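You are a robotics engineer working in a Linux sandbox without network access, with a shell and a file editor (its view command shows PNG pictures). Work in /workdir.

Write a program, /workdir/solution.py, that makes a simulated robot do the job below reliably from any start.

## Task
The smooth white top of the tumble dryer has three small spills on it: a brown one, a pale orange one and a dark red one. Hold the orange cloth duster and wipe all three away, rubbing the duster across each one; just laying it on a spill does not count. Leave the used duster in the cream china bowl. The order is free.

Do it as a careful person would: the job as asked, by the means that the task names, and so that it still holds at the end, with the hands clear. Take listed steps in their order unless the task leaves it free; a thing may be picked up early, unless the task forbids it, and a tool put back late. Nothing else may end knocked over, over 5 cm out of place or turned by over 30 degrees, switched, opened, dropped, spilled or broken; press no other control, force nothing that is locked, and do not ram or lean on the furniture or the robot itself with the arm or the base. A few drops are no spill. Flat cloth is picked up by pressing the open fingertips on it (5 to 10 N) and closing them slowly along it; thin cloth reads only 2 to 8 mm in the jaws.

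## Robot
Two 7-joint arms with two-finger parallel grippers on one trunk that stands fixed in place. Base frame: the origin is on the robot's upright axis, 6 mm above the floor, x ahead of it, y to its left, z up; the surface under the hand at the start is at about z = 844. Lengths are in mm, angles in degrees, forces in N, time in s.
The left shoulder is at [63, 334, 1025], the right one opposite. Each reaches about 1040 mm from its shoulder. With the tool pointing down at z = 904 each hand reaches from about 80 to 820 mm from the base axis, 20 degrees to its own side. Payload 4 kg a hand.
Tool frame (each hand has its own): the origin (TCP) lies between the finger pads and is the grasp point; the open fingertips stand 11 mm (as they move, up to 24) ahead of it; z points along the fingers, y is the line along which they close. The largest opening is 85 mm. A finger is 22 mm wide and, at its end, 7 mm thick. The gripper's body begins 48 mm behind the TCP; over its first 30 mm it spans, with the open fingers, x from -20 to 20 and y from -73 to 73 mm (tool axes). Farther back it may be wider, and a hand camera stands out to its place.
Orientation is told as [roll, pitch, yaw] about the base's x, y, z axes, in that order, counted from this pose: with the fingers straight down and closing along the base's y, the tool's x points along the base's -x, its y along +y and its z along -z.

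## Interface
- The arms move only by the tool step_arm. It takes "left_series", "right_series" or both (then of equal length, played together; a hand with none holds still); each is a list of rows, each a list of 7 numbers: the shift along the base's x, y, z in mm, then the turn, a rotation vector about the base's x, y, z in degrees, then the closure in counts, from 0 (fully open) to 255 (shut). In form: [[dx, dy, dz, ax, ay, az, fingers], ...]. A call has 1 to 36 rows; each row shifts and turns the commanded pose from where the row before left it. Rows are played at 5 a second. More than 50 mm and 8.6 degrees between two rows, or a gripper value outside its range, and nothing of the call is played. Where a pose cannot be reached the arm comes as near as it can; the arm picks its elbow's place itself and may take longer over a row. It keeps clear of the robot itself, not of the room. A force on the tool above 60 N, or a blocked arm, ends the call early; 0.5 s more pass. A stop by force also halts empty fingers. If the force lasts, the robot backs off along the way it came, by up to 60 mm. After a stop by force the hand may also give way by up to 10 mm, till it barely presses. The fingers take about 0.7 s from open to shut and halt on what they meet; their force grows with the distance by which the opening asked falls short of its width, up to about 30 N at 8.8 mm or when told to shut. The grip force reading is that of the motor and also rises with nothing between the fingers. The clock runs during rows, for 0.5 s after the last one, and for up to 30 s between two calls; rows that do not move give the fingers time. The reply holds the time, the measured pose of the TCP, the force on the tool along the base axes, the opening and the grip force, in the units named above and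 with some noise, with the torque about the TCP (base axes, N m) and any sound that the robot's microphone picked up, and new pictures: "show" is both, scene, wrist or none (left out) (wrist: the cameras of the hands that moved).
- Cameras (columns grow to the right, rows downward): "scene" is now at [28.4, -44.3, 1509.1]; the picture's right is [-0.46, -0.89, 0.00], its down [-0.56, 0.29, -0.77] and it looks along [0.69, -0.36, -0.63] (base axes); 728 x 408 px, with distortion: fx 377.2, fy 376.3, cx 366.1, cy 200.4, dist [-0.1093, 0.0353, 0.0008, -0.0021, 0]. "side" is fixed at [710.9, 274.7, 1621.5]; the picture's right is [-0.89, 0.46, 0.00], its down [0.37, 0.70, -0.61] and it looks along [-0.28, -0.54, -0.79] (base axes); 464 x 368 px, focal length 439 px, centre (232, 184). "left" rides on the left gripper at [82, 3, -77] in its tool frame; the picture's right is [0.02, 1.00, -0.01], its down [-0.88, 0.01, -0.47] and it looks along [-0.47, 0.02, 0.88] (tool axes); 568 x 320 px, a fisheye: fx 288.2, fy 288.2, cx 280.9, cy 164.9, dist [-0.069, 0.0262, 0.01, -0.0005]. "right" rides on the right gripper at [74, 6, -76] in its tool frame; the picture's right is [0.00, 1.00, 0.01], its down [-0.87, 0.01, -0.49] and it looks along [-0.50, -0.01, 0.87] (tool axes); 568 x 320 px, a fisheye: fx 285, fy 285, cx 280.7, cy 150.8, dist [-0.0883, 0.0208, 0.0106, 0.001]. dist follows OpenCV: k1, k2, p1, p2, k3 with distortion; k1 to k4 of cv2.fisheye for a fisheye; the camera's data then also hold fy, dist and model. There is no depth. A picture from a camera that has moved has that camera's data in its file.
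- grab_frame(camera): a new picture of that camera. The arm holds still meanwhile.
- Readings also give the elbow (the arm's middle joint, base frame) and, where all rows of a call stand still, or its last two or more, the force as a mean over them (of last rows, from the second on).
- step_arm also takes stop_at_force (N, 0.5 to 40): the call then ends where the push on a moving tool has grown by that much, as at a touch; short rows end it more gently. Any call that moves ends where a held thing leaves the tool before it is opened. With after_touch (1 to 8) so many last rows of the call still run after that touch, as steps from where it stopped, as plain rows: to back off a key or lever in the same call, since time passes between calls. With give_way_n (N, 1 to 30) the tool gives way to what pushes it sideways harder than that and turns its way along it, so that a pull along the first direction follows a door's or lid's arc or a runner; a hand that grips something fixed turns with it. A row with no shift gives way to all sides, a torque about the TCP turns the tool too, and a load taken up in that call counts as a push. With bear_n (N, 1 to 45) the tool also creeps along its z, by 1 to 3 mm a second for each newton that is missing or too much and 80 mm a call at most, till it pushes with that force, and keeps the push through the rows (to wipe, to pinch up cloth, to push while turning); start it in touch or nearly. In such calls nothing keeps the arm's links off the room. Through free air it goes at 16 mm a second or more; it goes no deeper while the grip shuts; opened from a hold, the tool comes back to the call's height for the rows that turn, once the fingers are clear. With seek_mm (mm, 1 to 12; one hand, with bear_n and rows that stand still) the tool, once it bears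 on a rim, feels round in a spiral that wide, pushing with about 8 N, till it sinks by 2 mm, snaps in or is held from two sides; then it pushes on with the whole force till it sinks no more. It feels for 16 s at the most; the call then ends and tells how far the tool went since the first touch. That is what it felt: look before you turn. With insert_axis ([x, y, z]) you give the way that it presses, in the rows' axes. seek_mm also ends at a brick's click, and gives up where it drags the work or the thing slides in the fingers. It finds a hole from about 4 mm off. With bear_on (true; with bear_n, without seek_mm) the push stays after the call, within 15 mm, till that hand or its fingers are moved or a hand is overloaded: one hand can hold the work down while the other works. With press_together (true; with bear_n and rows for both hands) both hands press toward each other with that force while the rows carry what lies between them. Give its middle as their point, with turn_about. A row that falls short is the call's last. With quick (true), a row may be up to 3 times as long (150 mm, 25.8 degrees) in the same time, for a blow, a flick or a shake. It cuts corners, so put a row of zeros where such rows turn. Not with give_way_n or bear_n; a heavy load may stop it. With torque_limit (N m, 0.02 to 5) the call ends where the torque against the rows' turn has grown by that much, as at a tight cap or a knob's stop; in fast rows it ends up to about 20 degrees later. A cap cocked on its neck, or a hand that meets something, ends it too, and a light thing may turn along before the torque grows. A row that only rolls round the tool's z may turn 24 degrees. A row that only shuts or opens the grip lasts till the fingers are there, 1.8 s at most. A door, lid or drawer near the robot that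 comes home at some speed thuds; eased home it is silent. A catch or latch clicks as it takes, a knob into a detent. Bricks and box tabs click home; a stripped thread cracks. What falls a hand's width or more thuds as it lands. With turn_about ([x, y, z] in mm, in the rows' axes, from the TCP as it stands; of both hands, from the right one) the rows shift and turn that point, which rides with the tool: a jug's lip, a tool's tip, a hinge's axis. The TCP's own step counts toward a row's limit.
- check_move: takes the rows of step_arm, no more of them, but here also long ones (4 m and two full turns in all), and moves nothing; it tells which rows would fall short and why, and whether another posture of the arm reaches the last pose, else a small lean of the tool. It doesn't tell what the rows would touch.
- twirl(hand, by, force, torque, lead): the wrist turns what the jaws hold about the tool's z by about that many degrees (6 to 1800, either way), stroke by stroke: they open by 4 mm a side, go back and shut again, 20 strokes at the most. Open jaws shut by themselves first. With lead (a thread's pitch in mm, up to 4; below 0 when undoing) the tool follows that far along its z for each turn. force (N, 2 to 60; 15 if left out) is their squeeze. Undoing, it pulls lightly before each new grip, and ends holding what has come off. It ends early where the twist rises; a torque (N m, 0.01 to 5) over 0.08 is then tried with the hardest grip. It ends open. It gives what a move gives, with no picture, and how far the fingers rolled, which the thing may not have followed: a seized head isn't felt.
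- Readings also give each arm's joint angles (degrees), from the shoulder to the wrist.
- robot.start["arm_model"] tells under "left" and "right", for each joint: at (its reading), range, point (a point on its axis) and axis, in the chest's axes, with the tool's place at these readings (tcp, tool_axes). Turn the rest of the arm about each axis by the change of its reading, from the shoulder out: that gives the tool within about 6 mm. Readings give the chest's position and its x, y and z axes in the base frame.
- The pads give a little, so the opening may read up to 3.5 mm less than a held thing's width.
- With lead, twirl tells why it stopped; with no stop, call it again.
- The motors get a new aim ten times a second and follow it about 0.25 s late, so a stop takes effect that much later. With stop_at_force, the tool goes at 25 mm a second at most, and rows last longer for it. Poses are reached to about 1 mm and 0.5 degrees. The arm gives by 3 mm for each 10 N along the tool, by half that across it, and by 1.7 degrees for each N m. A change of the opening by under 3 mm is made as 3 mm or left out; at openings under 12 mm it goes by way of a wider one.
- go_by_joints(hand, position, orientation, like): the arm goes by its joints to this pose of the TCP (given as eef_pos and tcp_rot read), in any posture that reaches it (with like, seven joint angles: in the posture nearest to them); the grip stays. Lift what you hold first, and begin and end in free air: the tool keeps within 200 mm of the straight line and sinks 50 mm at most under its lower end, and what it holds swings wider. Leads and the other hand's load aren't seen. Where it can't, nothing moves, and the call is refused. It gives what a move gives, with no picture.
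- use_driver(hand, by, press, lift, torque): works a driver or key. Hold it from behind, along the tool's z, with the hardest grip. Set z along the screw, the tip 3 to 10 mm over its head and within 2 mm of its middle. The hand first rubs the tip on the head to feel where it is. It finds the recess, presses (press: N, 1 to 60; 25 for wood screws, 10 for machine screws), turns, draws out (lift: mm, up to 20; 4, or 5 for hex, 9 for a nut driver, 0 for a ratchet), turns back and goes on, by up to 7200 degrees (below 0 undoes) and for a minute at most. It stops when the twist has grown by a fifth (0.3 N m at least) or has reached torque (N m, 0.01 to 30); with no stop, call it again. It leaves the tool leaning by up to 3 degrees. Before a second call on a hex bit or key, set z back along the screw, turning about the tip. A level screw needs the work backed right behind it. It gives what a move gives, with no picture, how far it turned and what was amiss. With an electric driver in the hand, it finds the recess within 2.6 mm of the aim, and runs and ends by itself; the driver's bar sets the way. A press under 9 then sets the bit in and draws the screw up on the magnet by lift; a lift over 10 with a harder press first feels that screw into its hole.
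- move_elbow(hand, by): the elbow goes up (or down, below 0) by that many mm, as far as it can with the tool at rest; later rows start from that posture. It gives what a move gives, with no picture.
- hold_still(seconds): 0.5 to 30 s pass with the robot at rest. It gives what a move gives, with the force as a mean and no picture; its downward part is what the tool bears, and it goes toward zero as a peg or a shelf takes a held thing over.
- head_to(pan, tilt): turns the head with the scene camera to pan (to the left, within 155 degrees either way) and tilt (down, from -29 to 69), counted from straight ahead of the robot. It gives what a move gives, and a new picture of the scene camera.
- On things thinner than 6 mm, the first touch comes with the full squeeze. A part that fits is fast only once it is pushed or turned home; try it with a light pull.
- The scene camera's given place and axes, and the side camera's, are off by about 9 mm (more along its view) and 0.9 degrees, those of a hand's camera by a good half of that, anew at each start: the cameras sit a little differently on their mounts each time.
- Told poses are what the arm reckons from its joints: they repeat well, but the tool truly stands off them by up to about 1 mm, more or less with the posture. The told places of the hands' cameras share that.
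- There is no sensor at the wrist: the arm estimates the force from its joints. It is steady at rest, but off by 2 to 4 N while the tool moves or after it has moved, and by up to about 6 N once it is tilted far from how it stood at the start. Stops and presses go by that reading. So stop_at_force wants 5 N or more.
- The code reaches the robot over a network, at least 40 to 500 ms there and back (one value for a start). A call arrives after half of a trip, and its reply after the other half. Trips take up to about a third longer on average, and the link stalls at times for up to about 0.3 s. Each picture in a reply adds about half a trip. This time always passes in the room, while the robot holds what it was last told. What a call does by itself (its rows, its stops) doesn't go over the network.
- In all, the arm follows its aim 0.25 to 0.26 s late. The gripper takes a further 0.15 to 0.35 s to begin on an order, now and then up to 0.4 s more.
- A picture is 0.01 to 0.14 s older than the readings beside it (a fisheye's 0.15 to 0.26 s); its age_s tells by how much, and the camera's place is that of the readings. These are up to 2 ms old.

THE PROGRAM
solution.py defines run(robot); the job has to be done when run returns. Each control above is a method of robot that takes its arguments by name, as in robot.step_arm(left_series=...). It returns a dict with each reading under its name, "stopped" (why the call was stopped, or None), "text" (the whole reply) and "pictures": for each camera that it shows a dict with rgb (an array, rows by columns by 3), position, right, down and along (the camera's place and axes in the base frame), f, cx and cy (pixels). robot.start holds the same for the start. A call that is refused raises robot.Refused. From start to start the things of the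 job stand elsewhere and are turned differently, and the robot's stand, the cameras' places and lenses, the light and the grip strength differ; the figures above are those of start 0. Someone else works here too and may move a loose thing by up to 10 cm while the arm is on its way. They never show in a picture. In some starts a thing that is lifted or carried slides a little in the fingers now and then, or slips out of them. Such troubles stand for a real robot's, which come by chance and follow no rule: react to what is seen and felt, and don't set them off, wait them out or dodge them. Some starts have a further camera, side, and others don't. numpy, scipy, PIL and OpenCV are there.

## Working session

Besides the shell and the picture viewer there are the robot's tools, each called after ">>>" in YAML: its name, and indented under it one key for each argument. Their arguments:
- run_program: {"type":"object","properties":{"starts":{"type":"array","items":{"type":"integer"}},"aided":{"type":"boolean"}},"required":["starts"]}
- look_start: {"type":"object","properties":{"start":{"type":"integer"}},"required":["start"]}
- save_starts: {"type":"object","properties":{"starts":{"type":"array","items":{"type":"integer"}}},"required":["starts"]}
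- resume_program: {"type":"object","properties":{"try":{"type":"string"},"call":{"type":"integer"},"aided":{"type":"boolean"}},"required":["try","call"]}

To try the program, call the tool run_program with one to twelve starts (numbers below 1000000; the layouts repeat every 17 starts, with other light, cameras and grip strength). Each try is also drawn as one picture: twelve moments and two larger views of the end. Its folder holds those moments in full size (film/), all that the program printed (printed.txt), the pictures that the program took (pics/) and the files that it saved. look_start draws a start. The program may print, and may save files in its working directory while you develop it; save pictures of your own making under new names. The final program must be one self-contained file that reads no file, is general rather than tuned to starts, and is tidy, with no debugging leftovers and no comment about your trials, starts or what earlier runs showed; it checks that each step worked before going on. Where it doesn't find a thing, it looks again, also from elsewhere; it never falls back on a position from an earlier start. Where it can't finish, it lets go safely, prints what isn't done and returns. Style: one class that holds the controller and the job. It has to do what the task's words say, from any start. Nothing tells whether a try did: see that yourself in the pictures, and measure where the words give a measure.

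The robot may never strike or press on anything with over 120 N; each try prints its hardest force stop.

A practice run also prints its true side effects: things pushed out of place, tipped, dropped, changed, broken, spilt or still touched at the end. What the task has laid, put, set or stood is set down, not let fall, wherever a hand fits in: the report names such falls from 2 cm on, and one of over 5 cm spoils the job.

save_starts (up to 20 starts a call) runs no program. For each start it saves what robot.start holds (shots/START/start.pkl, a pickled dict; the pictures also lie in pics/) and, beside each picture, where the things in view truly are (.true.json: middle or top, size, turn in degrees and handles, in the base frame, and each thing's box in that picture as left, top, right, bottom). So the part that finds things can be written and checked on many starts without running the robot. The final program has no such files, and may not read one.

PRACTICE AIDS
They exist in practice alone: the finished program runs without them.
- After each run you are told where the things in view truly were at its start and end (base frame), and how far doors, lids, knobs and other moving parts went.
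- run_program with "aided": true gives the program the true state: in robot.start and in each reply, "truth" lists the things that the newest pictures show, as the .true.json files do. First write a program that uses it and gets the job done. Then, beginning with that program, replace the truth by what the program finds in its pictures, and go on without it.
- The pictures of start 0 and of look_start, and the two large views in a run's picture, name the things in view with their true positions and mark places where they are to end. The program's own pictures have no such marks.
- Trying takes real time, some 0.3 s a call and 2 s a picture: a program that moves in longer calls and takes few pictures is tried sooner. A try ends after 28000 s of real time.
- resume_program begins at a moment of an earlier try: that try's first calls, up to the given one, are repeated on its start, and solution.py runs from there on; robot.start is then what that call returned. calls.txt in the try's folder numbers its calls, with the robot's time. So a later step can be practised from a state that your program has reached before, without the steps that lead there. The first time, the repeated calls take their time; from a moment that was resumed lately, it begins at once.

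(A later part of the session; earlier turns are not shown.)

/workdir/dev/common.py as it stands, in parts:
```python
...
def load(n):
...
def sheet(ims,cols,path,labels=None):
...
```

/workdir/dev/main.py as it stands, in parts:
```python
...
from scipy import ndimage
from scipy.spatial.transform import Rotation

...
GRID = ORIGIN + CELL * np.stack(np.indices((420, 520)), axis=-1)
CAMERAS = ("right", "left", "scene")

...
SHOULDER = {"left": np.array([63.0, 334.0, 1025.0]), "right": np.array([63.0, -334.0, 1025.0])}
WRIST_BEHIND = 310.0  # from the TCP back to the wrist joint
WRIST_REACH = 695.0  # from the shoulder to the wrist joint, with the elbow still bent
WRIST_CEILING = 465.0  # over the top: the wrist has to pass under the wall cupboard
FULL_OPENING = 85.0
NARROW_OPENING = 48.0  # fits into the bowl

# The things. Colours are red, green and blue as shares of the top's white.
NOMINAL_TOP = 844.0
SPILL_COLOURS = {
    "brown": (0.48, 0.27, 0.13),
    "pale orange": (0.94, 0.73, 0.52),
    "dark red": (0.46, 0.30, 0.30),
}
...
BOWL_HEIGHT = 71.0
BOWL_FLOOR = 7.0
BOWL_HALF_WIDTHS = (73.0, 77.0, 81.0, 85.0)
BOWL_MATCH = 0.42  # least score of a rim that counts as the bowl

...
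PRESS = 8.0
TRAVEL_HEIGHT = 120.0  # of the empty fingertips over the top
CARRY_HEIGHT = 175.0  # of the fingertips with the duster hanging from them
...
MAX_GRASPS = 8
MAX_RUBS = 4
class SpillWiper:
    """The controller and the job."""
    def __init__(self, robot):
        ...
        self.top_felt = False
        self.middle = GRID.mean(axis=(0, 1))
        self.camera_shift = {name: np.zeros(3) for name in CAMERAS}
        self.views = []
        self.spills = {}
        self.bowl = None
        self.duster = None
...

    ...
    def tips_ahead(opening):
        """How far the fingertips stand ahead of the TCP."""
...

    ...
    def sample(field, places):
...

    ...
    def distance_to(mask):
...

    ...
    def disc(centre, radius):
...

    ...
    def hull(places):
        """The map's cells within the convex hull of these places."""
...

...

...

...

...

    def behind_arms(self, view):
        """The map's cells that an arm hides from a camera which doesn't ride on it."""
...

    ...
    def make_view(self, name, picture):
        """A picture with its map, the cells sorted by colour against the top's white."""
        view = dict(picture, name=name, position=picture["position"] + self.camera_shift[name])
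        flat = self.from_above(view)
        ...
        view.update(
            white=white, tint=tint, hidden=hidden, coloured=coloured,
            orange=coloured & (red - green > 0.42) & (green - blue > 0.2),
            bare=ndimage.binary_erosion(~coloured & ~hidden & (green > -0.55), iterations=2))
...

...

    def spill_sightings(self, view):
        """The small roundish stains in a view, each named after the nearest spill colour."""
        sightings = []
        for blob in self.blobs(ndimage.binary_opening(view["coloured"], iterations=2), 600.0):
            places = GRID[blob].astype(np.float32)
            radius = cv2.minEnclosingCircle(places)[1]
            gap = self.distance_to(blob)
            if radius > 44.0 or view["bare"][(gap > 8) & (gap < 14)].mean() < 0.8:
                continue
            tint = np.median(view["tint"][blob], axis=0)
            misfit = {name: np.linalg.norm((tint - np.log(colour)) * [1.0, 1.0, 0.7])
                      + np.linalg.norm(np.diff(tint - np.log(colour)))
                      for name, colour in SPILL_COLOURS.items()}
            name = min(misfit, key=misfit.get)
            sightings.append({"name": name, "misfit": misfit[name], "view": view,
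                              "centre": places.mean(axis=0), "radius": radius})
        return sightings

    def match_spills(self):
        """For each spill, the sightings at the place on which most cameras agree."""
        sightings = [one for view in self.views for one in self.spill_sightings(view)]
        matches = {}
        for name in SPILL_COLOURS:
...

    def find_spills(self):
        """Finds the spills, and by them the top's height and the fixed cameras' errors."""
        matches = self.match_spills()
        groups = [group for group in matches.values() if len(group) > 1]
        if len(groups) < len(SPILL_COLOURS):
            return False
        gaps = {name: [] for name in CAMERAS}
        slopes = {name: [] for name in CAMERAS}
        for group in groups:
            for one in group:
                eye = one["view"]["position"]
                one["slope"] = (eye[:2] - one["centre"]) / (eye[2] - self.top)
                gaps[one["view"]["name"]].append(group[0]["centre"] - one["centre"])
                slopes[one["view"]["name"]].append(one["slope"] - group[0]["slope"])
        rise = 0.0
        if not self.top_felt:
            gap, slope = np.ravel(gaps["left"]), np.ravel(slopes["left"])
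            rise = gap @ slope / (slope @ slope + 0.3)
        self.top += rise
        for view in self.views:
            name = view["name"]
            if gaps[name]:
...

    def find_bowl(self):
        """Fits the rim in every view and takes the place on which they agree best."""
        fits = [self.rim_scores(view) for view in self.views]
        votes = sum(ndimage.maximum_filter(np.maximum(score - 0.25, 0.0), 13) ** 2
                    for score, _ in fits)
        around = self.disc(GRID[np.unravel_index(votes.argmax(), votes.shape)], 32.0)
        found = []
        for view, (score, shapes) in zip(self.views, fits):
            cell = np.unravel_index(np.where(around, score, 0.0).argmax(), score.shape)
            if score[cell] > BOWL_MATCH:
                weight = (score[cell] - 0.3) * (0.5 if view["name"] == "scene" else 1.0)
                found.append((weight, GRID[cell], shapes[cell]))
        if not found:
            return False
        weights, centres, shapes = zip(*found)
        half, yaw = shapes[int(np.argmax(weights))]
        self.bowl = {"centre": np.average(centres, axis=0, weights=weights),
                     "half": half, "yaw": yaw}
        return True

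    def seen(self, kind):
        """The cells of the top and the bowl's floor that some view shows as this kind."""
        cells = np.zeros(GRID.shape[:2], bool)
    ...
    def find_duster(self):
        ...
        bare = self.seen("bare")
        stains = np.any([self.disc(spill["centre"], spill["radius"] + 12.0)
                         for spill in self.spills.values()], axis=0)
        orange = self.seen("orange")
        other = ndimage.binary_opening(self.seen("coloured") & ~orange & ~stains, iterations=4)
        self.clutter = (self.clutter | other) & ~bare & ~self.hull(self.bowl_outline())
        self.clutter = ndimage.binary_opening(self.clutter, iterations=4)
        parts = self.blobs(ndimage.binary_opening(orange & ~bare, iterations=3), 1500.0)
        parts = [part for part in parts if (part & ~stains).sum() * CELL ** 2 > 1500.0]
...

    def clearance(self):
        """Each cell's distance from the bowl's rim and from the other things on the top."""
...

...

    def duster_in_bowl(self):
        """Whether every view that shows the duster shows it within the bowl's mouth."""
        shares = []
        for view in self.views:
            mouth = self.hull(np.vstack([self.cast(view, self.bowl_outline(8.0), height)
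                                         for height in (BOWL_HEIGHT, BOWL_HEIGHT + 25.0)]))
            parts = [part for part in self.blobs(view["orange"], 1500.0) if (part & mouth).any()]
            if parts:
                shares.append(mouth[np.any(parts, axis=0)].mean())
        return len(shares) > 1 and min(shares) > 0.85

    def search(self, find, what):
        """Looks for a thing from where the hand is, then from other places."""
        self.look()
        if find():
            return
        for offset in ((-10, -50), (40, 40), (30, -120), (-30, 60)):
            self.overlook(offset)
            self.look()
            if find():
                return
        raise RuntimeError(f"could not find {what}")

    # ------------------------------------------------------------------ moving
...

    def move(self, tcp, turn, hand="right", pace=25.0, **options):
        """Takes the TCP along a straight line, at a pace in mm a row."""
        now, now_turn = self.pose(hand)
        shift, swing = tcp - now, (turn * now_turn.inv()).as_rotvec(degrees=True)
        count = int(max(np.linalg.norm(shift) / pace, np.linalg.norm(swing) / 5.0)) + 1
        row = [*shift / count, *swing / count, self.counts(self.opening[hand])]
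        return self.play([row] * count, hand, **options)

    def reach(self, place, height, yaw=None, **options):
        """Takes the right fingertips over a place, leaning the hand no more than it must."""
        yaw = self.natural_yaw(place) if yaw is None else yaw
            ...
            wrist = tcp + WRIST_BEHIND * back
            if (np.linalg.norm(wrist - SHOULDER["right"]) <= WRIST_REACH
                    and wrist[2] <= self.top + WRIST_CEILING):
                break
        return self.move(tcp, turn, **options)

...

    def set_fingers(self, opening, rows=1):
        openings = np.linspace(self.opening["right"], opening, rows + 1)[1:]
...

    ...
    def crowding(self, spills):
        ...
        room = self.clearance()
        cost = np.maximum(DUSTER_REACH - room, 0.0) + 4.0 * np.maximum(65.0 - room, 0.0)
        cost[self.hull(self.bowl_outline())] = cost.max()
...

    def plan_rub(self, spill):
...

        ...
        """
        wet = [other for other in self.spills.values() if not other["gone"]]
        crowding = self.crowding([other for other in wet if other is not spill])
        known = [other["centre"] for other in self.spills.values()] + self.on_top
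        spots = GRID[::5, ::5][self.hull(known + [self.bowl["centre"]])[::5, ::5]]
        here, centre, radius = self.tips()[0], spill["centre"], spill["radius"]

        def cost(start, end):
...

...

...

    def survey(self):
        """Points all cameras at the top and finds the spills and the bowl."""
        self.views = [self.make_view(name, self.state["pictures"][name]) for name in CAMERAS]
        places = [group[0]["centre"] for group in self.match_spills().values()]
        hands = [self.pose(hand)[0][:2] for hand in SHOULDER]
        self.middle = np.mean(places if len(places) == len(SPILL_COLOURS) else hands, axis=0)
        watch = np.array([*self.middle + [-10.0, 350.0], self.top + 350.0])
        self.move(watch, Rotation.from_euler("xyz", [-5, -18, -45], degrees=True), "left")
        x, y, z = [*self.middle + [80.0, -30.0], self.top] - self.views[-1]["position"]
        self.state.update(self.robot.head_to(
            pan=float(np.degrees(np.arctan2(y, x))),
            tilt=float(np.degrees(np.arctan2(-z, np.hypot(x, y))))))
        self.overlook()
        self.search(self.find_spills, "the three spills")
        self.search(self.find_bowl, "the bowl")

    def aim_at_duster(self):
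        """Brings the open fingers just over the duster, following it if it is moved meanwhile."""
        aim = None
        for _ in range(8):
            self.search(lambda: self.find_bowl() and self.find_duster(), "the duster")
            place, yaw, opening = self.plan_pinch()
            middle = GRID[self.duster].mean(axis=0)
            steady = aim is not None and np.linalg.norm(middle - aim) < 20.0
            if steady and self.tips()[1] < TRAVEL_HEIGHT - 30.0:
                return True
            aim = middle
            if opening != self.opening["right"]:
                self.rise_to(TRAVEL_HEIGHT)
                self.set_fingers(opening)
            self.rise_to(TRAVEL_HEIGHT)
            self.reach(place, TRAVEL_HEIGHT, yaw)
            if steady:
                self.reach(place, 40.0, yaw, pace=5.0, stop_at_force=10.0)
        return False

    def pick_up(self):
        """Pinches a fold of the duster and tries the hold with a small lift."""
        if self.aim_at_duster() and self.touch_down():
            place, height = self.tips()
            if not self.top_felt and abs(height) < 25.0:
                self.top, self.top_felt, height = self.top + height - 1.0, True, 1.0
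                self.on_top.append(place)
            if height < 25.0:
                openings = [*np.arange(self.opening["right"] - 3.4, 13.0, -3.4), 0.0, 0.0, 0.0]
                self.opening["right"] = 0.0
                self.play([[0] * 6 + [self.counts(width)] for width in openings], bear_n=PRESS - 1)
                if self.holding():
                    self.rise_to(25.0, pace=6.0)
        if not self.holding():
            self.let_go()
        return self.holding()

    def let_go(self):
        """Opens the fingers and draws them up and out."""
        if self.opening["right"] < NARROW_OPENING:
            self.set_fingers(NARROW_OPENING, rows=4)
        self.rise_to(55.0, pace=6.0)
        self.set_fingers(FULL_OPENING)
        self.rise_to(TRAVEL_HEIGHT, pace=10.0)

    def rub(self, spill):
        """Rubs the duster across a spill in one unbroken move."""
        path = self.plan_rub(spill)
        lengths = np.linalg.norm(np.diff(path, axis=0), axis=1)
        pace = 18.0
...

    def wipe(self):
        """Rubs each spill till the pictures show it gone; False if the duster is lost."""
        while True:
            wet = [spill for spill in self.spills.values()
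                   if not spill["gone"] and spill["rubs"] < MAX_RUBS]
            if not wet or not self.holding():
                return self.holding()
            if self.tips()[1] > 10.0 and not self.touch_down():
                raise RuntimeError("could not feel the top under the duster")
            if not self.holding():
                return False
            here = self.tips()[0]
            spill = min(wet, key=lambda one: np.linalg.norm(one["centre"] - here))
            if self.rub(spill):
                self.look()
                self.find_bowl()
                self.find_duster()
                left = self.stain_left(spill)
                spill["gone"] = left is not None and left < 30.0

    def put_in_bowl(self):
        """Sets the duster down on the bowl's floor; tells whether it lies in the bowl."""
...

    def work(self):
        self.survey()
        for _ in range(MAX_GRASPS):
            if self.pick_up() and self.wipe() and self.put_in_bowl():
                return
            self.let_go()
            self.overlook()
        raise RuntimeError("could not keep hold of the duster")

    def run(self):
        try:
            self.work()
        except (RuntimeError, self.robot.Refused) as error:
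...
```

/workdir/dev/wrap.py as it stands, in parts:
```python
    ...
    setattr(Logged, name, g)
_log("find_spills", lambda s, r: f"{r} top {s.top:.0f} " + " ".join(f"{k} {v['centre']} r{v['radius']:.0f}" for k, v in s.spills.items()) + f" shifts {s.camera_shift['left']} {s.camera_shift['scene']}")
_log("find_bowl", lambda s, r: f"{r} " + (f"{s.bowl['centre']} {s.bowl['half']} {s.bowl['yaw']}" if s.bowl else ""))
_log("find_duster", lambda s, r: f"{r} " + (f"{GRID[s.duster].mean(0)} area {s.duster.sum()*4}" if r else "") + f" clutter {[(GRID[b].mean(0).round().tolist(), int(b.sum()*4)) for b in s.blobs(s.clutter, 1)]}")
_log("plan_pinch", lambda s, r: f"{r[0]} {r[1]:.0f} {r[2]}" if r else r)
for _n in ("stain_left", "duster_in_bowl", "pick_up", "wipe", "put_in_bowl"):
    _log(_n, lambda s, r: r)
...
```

View /workdir/runs/005_start11/film.png

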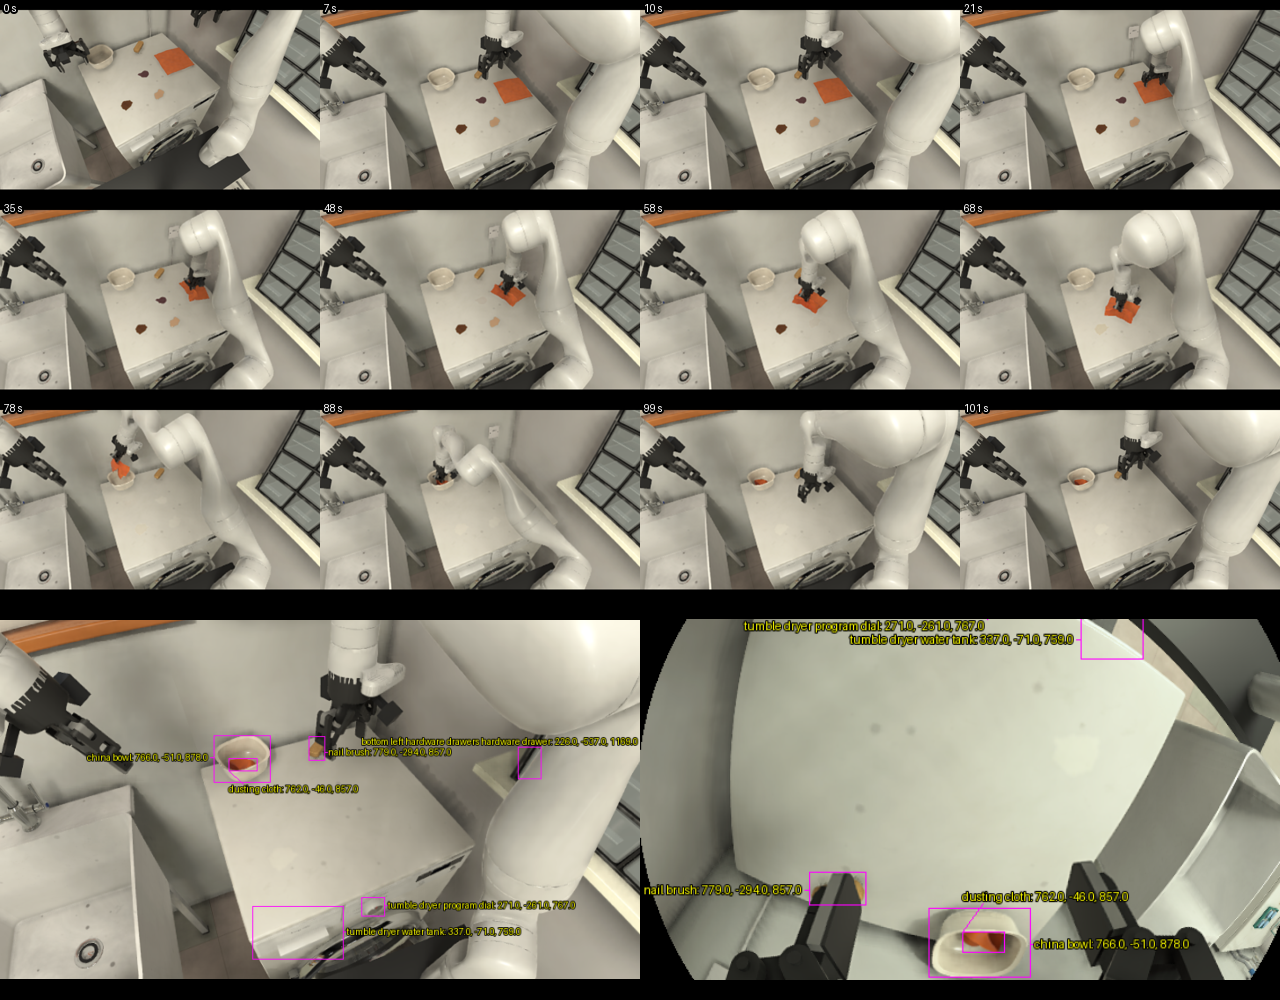

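```bash
cd /workdir/dev; cat > edit.py <<'E'
import re
class Src:
    def __init__(s,p='/workdir/dev/main.py'): s.p=p; s.t=open(p).read()
    def rep(s,a,b):
        assert s.t.count(a)==1,(s.t.count(a),a); s.t=s.t.replace(a,b)
    def method(s,name,new):
        m=re.search(r'^    def '+name+r'\(.*?(?=^    def |^    @|^    # ---|^\ndef )',s.t,re.S|re.M); assert m,name
        s.t=s.t[:m.start()]+(new.strip('\n')+'\n\n' if new else '')+s.t[m.end():]
    def save(s): open(s.p,'w').write(s.t)
E
cat > e1.py <<'E'
from edit import Src
s=Src()
s.rep('CAMERAS = ("right", "left", "scene")','CAMERAS = {"right": 3.0, "left": 2.0, "scene": 1.0}  # with how far each one\'s mount is trusted')
s.rep('BOWL_MATCH = 0.42  # least score of a rim that counts as the bowl','BOWL_FOUND = 0.5  # least score of a rim at a new place\nBOWL_STILL_THERE = 0.38  # and at the known one, where the hand may hide a part of it')
s.rep('        self.views = []\n','        self.views = []\n        self.stains = []\n')
s.rep('view = dict(picture, name=name, position=picture["position"] + self.camera_shift[name])','view = dict(picture, name=name, picture=picture,\n                    position=picture["position"] + self.camera_shift[name])')
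s.method('redraw','')
s.method('spill_sightings','''
    def spill_sightings(self, view):
        """The small roundish stains in a view: the ray to each and how like each spill it is."""
        sightings = []
        for blob in self.blobs(ndimage.binary_opening(view["coloured"], iterations=2), 600.0):
            places = GRID[blob].astype(np.float32)
            radius = cv2.minEnclosingCircle(places)[1]
            gap = self.distance_to(blob)
            if radius > 44.0 or view["bare"][(gap > 8) & (gap < 14)].mean() < 0.75:
                continue
            misfits = np.median(view["tint"][blob], axis=0) - np.log(list(SPILL_COLOURS.values()))
            ray = [*places.mean(axis=0), self.top] - view["position"]
            sightings.append({"camera": view["name"], "eye": view["picture"]["position"],
                              "slope": ray[:2] / ray[2], "radius": radius,
                              "likeness": np.exp(-2.0 * np.linalg.norm(misfits, axis=1))})
        return sightings

    def place_of(self, sightings):
        """Where these sightings of one stain put it on the top."""
        places = [one["eye"][:2] + one["slope"] * (self.top - one["eye"][2]) for one in sightings]
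        return np.average(places, axis=0, weights=[CAMERAS[one["camera"]] for one in sightings])
''')
s.method('match_spills','''
    def align_cameras(self):
        """Places the spills on the top and shifts each camera so that it sees them there."""
        for spill in self.spills.values():
            spill["centre"] = self.place_of(spill["sightings"])
        for name in CAMERAS:
            errors = []
            for spill in self.spills.values():
                own = [one for one in spill["sightings"] if one["camera"] == name]
                if own:
                    errors.append(spill["centre"] - self.place_of(own[-1:]))
            if errors:
                self.camera_shift[name][:2] = np.median(errors, axis=0)
        self.views = [self.make_view(view["name"], view["picture"]) for view in self.views]
''')
s.method('find_spills','''
    def find_spills(self):
        """Adds the stains in view to those seen so far and picks the three spills from them."""
        for one in [one for view in self.views for one in self.spill_sightings(view)]:
            gaps = [np.linalg.norm(self.place_of(stain) - self.place_of([one]))
                    for stain in self.stains]
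            if min(gaps, default=np.inf) < 60.0:
                self.stains[int(np.argmin(gaps))].append(one)
            else:
                self.stains.append([one])
        if len(self.stains) < len(SPILL_COLOURS):
            return False
        votes = np.transpose([sum(one["likeness"] for one in stain) for stain in self.stains])
        chosen = [self.stains[i] for i in linear_sum_assignment(votes, maximize=True)[1]]
        self.spills = {name: {"sightings": stain, "rubs": 0, "gone": False,
                              "radius": np.median([one["radius"] for one in stain])}
                       for name, stain in zip(SPILL_COLOURS, chosen)}
        self.middle = np.mean([self.place_of(stain) for stain in chosen], axis=0)
        self.align_cameras()
        return all(len(stain) > 1 for stain in chosen)
''')
s.rep('from scipy.spatial','from scipy.optimize import linear_sum_assignment\nfrom scipy.spatial')
s.rep('self.middle = GRID.mean(axis=(0, 1))','self.middle = np.mean([self.pose(hand)[0][:2] for hand in SHOULDER], axis=0)')
s.method('find_bowl','''
    def find_bowl(self):
        """Fits the rim in every view and takes the place on which they agree best."""
        fits = [self.rim_scores(view) for view in self.views]
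        votes = sum(ndimage.maximum_filter(np.maximum(score - 0.25, 0.0), 11) ** 2
                    + 0.1 * np.maximum(score - 0.25, 0.0) ** 2 for score, _ in fits)
        place = GRID[np.unravel_index(votes.argmax(), votes.shape)]
        known = self.bowl is not None and np.linalg.norm(place - self.bowl["centre"]) < 25.0
        found = []
        for score, shapes in fits:
            score = np.where(self.disc(place, 28.0), score, 0.0)
            cell = np.unravel_index(score.argmax(), score.shape)
            found.append((score[cell], GRID[cell], shapes[cell]))
        scores, centres, shapes = (np.array(column) for column in zip(*found))
        if scores.max() < (BOWL_STILL_THERE if known else BOWL_FOUND):
            return False
        half, yaw = shapes[scores.argmax()]
        weights = np.maximum(scores - 0.35, 0.0)
        self.bowl = {"centre": np.average(centres, axis=0, weights=weights),
                     "half": half, "yaw": yaw, "scores": scores}
        return True
''')
s.rep('''        stains = np.any([self.disc(spill["centre"], spill["radius"] + 12.0)
                         for spill in self.spills.values()], axis=0)
''','''        stains = np.zeros_like(bare)
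        for spill in self.wet_spills():
            stains |= self.disc(spill["centre"], spill["radius"] + 12.0)
''')
s.rep('''    def clearance(self):''','''    def wet_spills(self):
        return [spill for spill in self.spills.values() if not spill["gone"]]

    def clearance(self):''')
s.rep('''        other = ndimage.binary_opening(self.seen("coloured") & ~orange & ~stains, iterations=4)
        self.clutter = (self.clutter | other) & ~bare & ~self.hull(self.bowl_outline())
        self.clutter = ndimage.binary_opening(self.clutter, iterations=4)
''','''        other = self.clutter | (self.seen("coloured") & ~orange & ~stains)
        other = ndimage.binary_opening(other & ~bare & ~self.hull(self.bowl_outline()), iterations=4)
        self.clutter = np.zeros_like(bare)
        for thing in self.blobs(other, 600.0):
            self.clutter |= thing
''')
s.method('duster_in_bowl','''
    def duster_in_bowl(self):
        """Whether the views show the duster, and show it within the bowl's mouth."""
        shares = []
        for view in self.views:
            mouth = self.hull(np.vstack([self.cast(view, self.bowl_outline(8.0), height)
                                         for height in (BOWL_HEIGHT, BOWL_HEIGHT + 25.0)]))
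            parts = [part for part in self.blobs(view["orange"], 400.0) if (part & mouth).any()]
            if parts:
                shares.append(mouth[np.any(parts, axis=0)].mean())
        return min(shares, default=0.0) > 0.85
''')
s.method('search','''
    def search(self, find, what):
        """Looks for a thing in the newest pictures, then from other places."""
        if find():
            return
        for offset in ((-10, -50), (40, 40), (30, -120), (-30, 60)):
            self.overlook(offset)
            self.look()
            if find():
                return
        raise RuntimeError(f"could not find {what}")
''')
s.method('move','''
    def move(self, tcp, turn, hand="right", pace=25.0, **options):
        """Takes the TCP along a straight line at a pace in mm a row; tells whether it arrived."""
        now, now_turn = self.pose(hand)
        shift, swing = tcp - now, (turn * now_turn.inv()).as_rotvec(degrees=True)
        count = int(max(np.linalg.norm(shift) / pace, np.linalg.norm(swing) / 5.0)) + 1
        row = [*shift / count, *swing / count, self.counts(self.opening[hand])]
        return (self.play([row] * count, hand, **options)
                and np.linalg.norm(self.pose(hand)[0] - tcp) < 15.0)
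''')
s.rep('''            if (np.linalg.norm(wrist - SHOULDER["right"]) <= WRIST_REACH
                    and wrist[2] <= self.top + WRIST_CEILING):
                break''','''            headroom = wrist[0] <= self.middle[0] + 60.0 or wrist[2] <= self.top + WRIST_CEILING
            if headroom and np.linalg.norm(wrist - SHOULDER["right"]) <= WRIST_REACH:
                break''')
s.rep('# over the top: the wrist has to pass under the wall cupboard','# over the back of the top, where a wall cupboard hangs')
s.rep('''        wet = [other for other in self.spills.values() if not other["gone"]]
''','''        wet = self.wet_spills()
''')
s.rep('''        here, centre, radius = self.tips()[0], spill["centre"], spill["radius"]
''','''        here, radius = self.tips()[0], spill["radius"]
        near = GRID[self.disc(spill["centre"], 45.0)]
        room = np.minimum(self.sample(self.clearance(), near), HAND_ROOM)
        room[self.bowl_radius(near - self.bowl["centre"], self.bowl["yaw"]) < self.bowl["half"]] = 0
        centre = near[np.argmax(2.0 * room - np.linalg.norm(near - spill["centre"], axis=1))]
''')
s.rep('np.maximum(65.0 - room, 0.0)','np.maximum(HAND_ROOM - room, 0.0)')
s.rep('NARROW_OPENING = 48.0  # fits into the bowl\n','NARROW_OPENING = 48.0  # fits into the bowl\nHAND_ROOM = 65.0  # that the shut hand needs round its fingertips\n')
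s.method('survey','''
    def survey(self):
        """Points all cameras at the top and finds the spills."""
        self.views = [self.make_view(name, self.state["pictures"][name]) for name in CAMERAS]
        between_hands = self.middle
        if not self.find_spills():
            self.middle = between_hands
        watch = np.array([*self.middle + [-10.0, 350.0], self.top + 350.0])
        self.move(watch, Rotation.from_euler("xyz", [-5, -18, -45], degrees=True), "left")
        head = self.robot.start["pictures"]["scene"]["position"]
        x, y, z = [*self.middle + [80.0, -30.0], self.top] - head
        self.state.update(self.robot.head_to(
            pan=float(np.degrees(np.arctan2(y, x))),
            tilt=float(np.degrees(np.arctan2(-z, np.hypot(x, y))))))
        self.overlook()
        self.look()
        self.search(self.find_spills, "the three spills")
''')
s.method('aim_at_duster','''
    def aim_at_duster(self):
        """Brings the open fingers just over the duster, following it if it is moved meanwhile."""
        aim = None
        for _ in range(8):
            self.search(self.find_bowl, "the bowl")
            self.search(self.find_duster, "the duster")
            middle = GRID[self.duster].mean(axis=0)
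            steady = aim is not None and np.linalg.norm(middle - aim) < 20.0
            if steady and self.tips()[1] < TRAVEL_HEIGHT / 2:
                return True
            aim = middle
            place, yaw, opening = self.plan_pinch()
            self.rise_to(TRAVEL_HEIGHT)
            self.opening["right"] = opening
            if self.reach(place, TRAVEL_HEIGHT, yaw) and steady:
                self.reach(place, 40.0, yaw, pace=5.0, stop_at_force=10.0)
            self.look()
        return False
''')
s.method('pick_up','''
    def pick_up(self):
        """Pinches a fold of the duster and tries the hold with a small lift."""
        if not (self.aim_at_duster() and self.touch_down()):
            return False
        place, height = self.tips()
        if abs(height) > 30.0:
            return False
        if not self.top_felt:
            self.top, self.top_felt = self.top + height - 1.0, True
            self.on_top.append(place)
            self.align_cameras()
        openings = [*np.arange(self.opening["right"] - 3.4, 13.0, -3.4), 0.0, 0.0, 0.0]
        self.opening["right"] = 0.0
        self.play([[0] * 6 + [self.counts(width)] for width in openings], bear_n=PRESS - 1.0)
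        return self.holding() and self.rise_to(self.tips()[1] + 25.0, pace=6.0) and self.holding()
''')
s.method('wipe','''
    def wipe(self):
        """Rubs each spill till the pictures show it gone; False if the duster is lost."""
        bearing = False
        while self.holding():
            wet = [spill for spill in self.wet_spills() if spill["rubs"] < MAX_RUBS]
            if not wet:
                return True
            if not (bearing or self.touch_down() and self.holding()):
                return False
            here = self.tips()[0]
            spill = min(wet, key=lambda one: np.linalg.norm(one["centre"] - here))
            bearing = self.rub(spill)
            if bearing:
                self.look()
                left = self.stain_left(spill)
                spill["gone"] = self.holding() and left is not None and left < 30.0
                self.find_bowl()
                self.find_duster()
        return False
''')
s.method('put_in_bowl','''
    def carry_to_bowl(self):
        """Brings the duster down into the bowl's mouth, following the bowl if it is moved."""
        for _ in range(5):
            aim = self.bowl["centre"]
            if not self.reach(self.tips()[0], CARRY_HEIGHT, pace=15.0):
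                return False
            for height in (CARRY_HEIGHT, BOWL_HEIGHT + 35.0):
                if not (self.holding() and self.reach(aim, height, pace=15.0)):
                    return False
                self.look()
                in_view = self.find_bowl()
                if not in_view or np.linalg.norm(self.bowl["centre"] - aim) > 20.0:
                    break
                aim = self.bowl["centre"]
            else:
                return self.holding()
            if not in_view:
                self.reach(self.tips()[0], CARRY_HEIGHT, pace=15.0)
                self.reach(self.middle, CARRY_HEIGHT, pace=15.0)
                self.look()
                self.search(self.find_bowl, "the bowl")
        raise RuntimeError("could not get over the bowl")

    def put_in_bowl(self):
        """Sets the duster down on the bowl's floor; tells whether it then lies in the bowl."""
        for _ in range(3):
            if not self.carry_to_bowl():
                return False
            self.reach(self.bowl["centre"], BOWL_FLOOR + 5.0, pace=5.0, stop_at_force=8.0)
            if self.tips()[1] < BOWL_HEIGHT / 2 or not self.holding():
                self.let_go()
                self.look()
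                self.search(self.find_bowl, "the bowl")
                return self.duster_in_bowl()
        raise RuntimeError("could not get down into the bowl")
''')
s.method('work','''
    def work(self):
        self.survey()
        for _ in range(MAX_GRASPS):
            done = self.pick_up() and self.wipe() and self.put_in_bowl()
            self.let_go()
            self.overlook()
            if done:
                return
            self.look()
        raise RuntimeError("could not keep hold of the duster")
''')
s.method('let_go','''
    def let_go(self):
        """Sets down what the fingers hold, opens them and draws them up and out."""
        if self.holding() and self.tips()[1] > BOWL_HEIGHT / 2:
            self.touch_down()
        for opening, height in ((NARROW_OPENING, 55.0), (FULL_OPENING, TRAVEL_HEIGHT)):
            if self.opening["right"] < opening:
                steps = np.linspace(self.opening["right"], opening, 4)[1:]
                self.opening["right"] = opening
                self.play([[0] * 6 + [self.counts(width)] for width in steps])
            self.rise_to(height, pace=8.0)
''')
s.method('set_fingers','')
s.rep('''            if self.holding():
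                self.touch_down()
            self.let_go()
        for name''','''            self.let_go()
        for name''')
s.save()
w=Src('/workdir/dev/wrap.py')
w.rep("{s.bowl['yaw']}\"","{s.bowl['yaw']} {s.bowl.get('scores',np.zeros(1))*100}\"")
w.save()
E
python3 e1.py && cat main.py wrap.py > ../solution.py
cat > replay.py <<'E'
from common import *
import main
class R: pass
def restore(run,n):
    d=glob.glob(f'/workdir/runs/{run}')[0]
    keep,pics=pickle.load(open(f'{d}/look{n:02d}.pkl','rb')); r=R(); r.start=keep['state']; w=main.SpillWiper(r); w.__dict__.update(keep)
    w.views=[w.make_view(k,p) for k,p in pics.items()]; return w
def draw(w,v,*masks):
    a=w.from_above(v).clip(0,255).astype('u1')
    for m,c in zip(masks,[(0,255,0),(255,0,255),(0,0,255)]):
        if m is not None: a[m&~main.ndimage.binary_erosion(m)]=c
    return a
def up(a): return a[::-1,::-1][20:-30,30:-40]
E
python3 -c "
from replay import *
for n in range(34):
    s,T=load(n); r=R(); r.start=s; w=main.SpillWiper(r); w.views=[w.make_view(c,s['pictures'][c]) for c in main.CAMERAS]
    m=w.middle; ok=w.find_spills(); print(n,int(ok),(w.middle-m).round().astype(int),''.join(k[0] for k,v in sorted(w.spills.items(),key=lambda kv:kv[1]['centre'][0])),end='; ')
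ims=[]
for run,n,k in [('005_start8',5,'dark red'),('005_start8',6,'pale orange'),('005_start1',7,'brown')]:
    w=restore(run,n); w.on_top=w.on_top or [w.tips()[0]]
    for sp in w.spills.values(): sp['gone']=sp['rubs']>0
    print(w.find_bowl(),w.bowl['scores'],w.find_duster()); P=w.plan_rub(w.spills[k]); a=draw(w,w.views[2],w.duster,w.clutter,w.hull(w.bowl_outline()))
    cv2.polylines(a,[((P-main.ORIGIN)/2)[:,::-1].astype('i4')],False,(0,255,255),1); ims.append(up(a))
sheet(ims,3,'../view/a.png')
"; df -h /workdir | tail -1
```

```text
0 1 [21 26] pbd; 1 1 [15 -3] pbd; 2 1 [30 42] pbd; 3 1 [32 39] pbd; 4 1 [-21 -83] pbd; 5 1 [135 -82] pbd; 6 1 [ -6 -87] pbd; 7 1 [66 12] pbd; 8 1 [  7 -73] pbd; 9 1 [ 71 -61] pbd; 10 1 [54 11] pbd; 11 1 [-15  16] pbd; 12 1 [21 22] pbd; 13 1 [ 85 -12] pbd; 14 1 [ 10 -57] pbd; 15 1 [-43 -34] pbd; 16 1 [41 49] pbd; 17 1 [  9 -38] pbd; 18 1 [ 47 -10] pbd; 19 1 [-6 -3] pbd; 20 1 [-47  43] pbd; 21 1 [-14 -12] pbd; 22 1 [ 91 -24] pbd; 23 1 [ 26 -34] pbd; 24 1 [129 -47] pbd; 25 1 [-24 -46] pbd; 26 1 [ 68 -30] pbd; 27 1 [39 -3] pbd; 28 1 [-26  26] pbd; 29 1 [-17  43] pbd; 30 0 [-21  47] pbd; 31 1 [ 72 -16] pbd; 32 1 [  4 -57] pbd; 33 1 [58 -5] pbd; True [8.1451631e-18 6.2848604e-01 6.7441165e-01] True
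True [1.4253504e-18 6.1599517e-01 6.7512512e-01] True
True [1.6039462e-18 6.8703985e-01 6.2422049e-01] True
/dev/vda        252G  1.6G   80G   2% /
```

View /workdir/view/a.png

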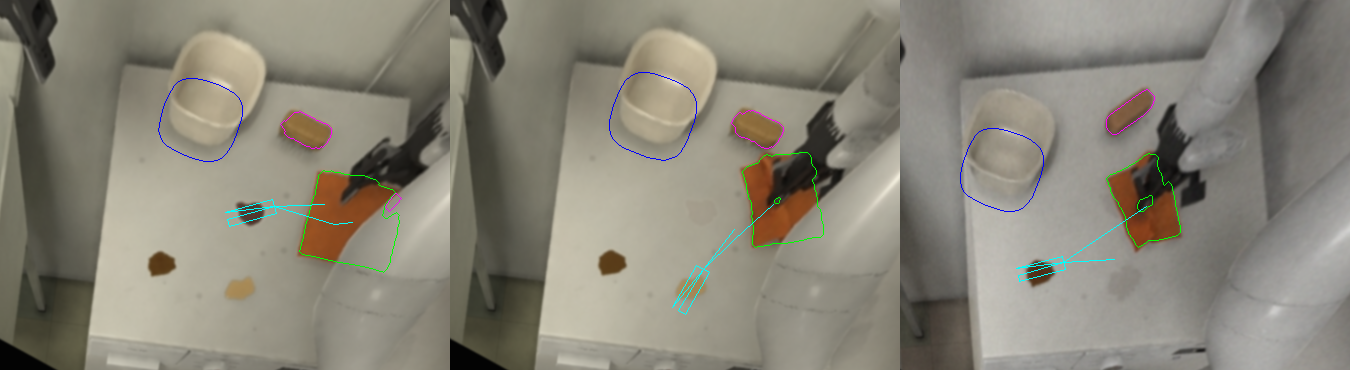

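```bash
cd /workdir/dev; cat > e2.py <<'E'
from edit import Src
s=Src()
s.method('behind_arms','''
    def links(self, hand):
        """An arm as rods (start, end, radius): the two fingers, then the rest."""
        tcp, turn = self.pose(hand)
        across, back = turn.apply([[0, 1, 0], [0, 0, 1]])
        opening = self.state[f"{hand}_opening"]
        tips, palm = tcp + (6.0 - self.tips_ahead(opening)) * back, tcp + 100.0 * back
        wrist, elbow = tcp + WRIST_BEHIND * back, np.array(self.state[f"{hand}_elbow"])
        fingers = [(tips + side * across, tips + side * across + 45.0 * back, 12.0)
                   for side in (-opening / 2 - 4.0, opening / 2 + 4.0)]
        return fingers + [(palm, wrist, 60.0), (wrist, elbow, 55.0), (elbow, SHOULDER[hand], 60.0)]

    def behind_arms(self, view):
        """The map's cells that the arms hide from a camera."""
        coarse = GRID[2::4, 2::4]
        rays = np.dstack([coarse, np.full(coarse.shape[:2], self.top)]) - view["position"]
        rays /= np.linalg.norm(rays, axis=-1, keepdims=True)
        hidden = np.zeros(coarse.shape[:2], bool)
        for hand in SHOULDER:
            rods = self.links(hand)
            for start, end, radius in rods[:2] if hand == view["name"] else rods:
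                for ball in np.linspace(start, end, 10) - view["picture"]["position"]:
                    hidden |= ball @ ball - np.maximum(rays @ ball, 0.0) ** 2 < radius ** 2
        return hidden.repeat(4, axis=0).repeat(4, axis=1)
''')
s.rep('''self.seen("coloured") & ~orange''','''self.seen("tinted") & ~orange''')
s.rep('''hidden=hidden, coloured=coloured,
''','''hidden=hidden, coloured=coloured, tinted=coloured & ~hidden,
''')
s.save()
E
python3 e2.py && cat main.py wrap.py > ../solution.py; python3 -c "
from replay import *
w=restore('005_start8',5); print(w.find_bowl(),w.find_duster(),w.duster.sum()*4,w.plan_pinch())"
cat > summ.py <<'E'
import sys,glob,re,os
for d in sorted(glob.glob(f'/workdir/runs/{sys.argv[1]}_*'),key=lambda d:int(d.split('start')[1])):
    t=open(d+'/log.txt').read()
    f=lambda k:[x.strip().replace('True','T').replace('False','F').replace('.0','') for x in re.findall('= '+k+' (.*)',t)]
    stops=[l[:170] for l in t.splitlines() if 'stopped' in l and 'touch_down' not in l or ('stopped' in l and 'touch l' not in l)]
    print(d.split('start')[1],'pick',*f('pick_up'),'op',*re.findall(r'rise_to/pick_up.* op (\S+)',t),'stain',*f('stain_left'),'wipe',*f('wipe'),'put',*f('put_in_bowl'),'bowlF',sum(x[0]=='F' for x in f('find_bowl')),'minbowl',min(max(map(float,x.split('[')[-1].strip(']').split())) for x in f('find_bowl') if '[' in x),open(d+'/printed.txt').read().strip() if os.path.exists(d+'/printed.txt') else '')
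    for l in stops: print('     ',l)
E
```

```text
True True 29736 (array([ 516., -584.]), np.float64(-13.783459168633524), 85.0)
```

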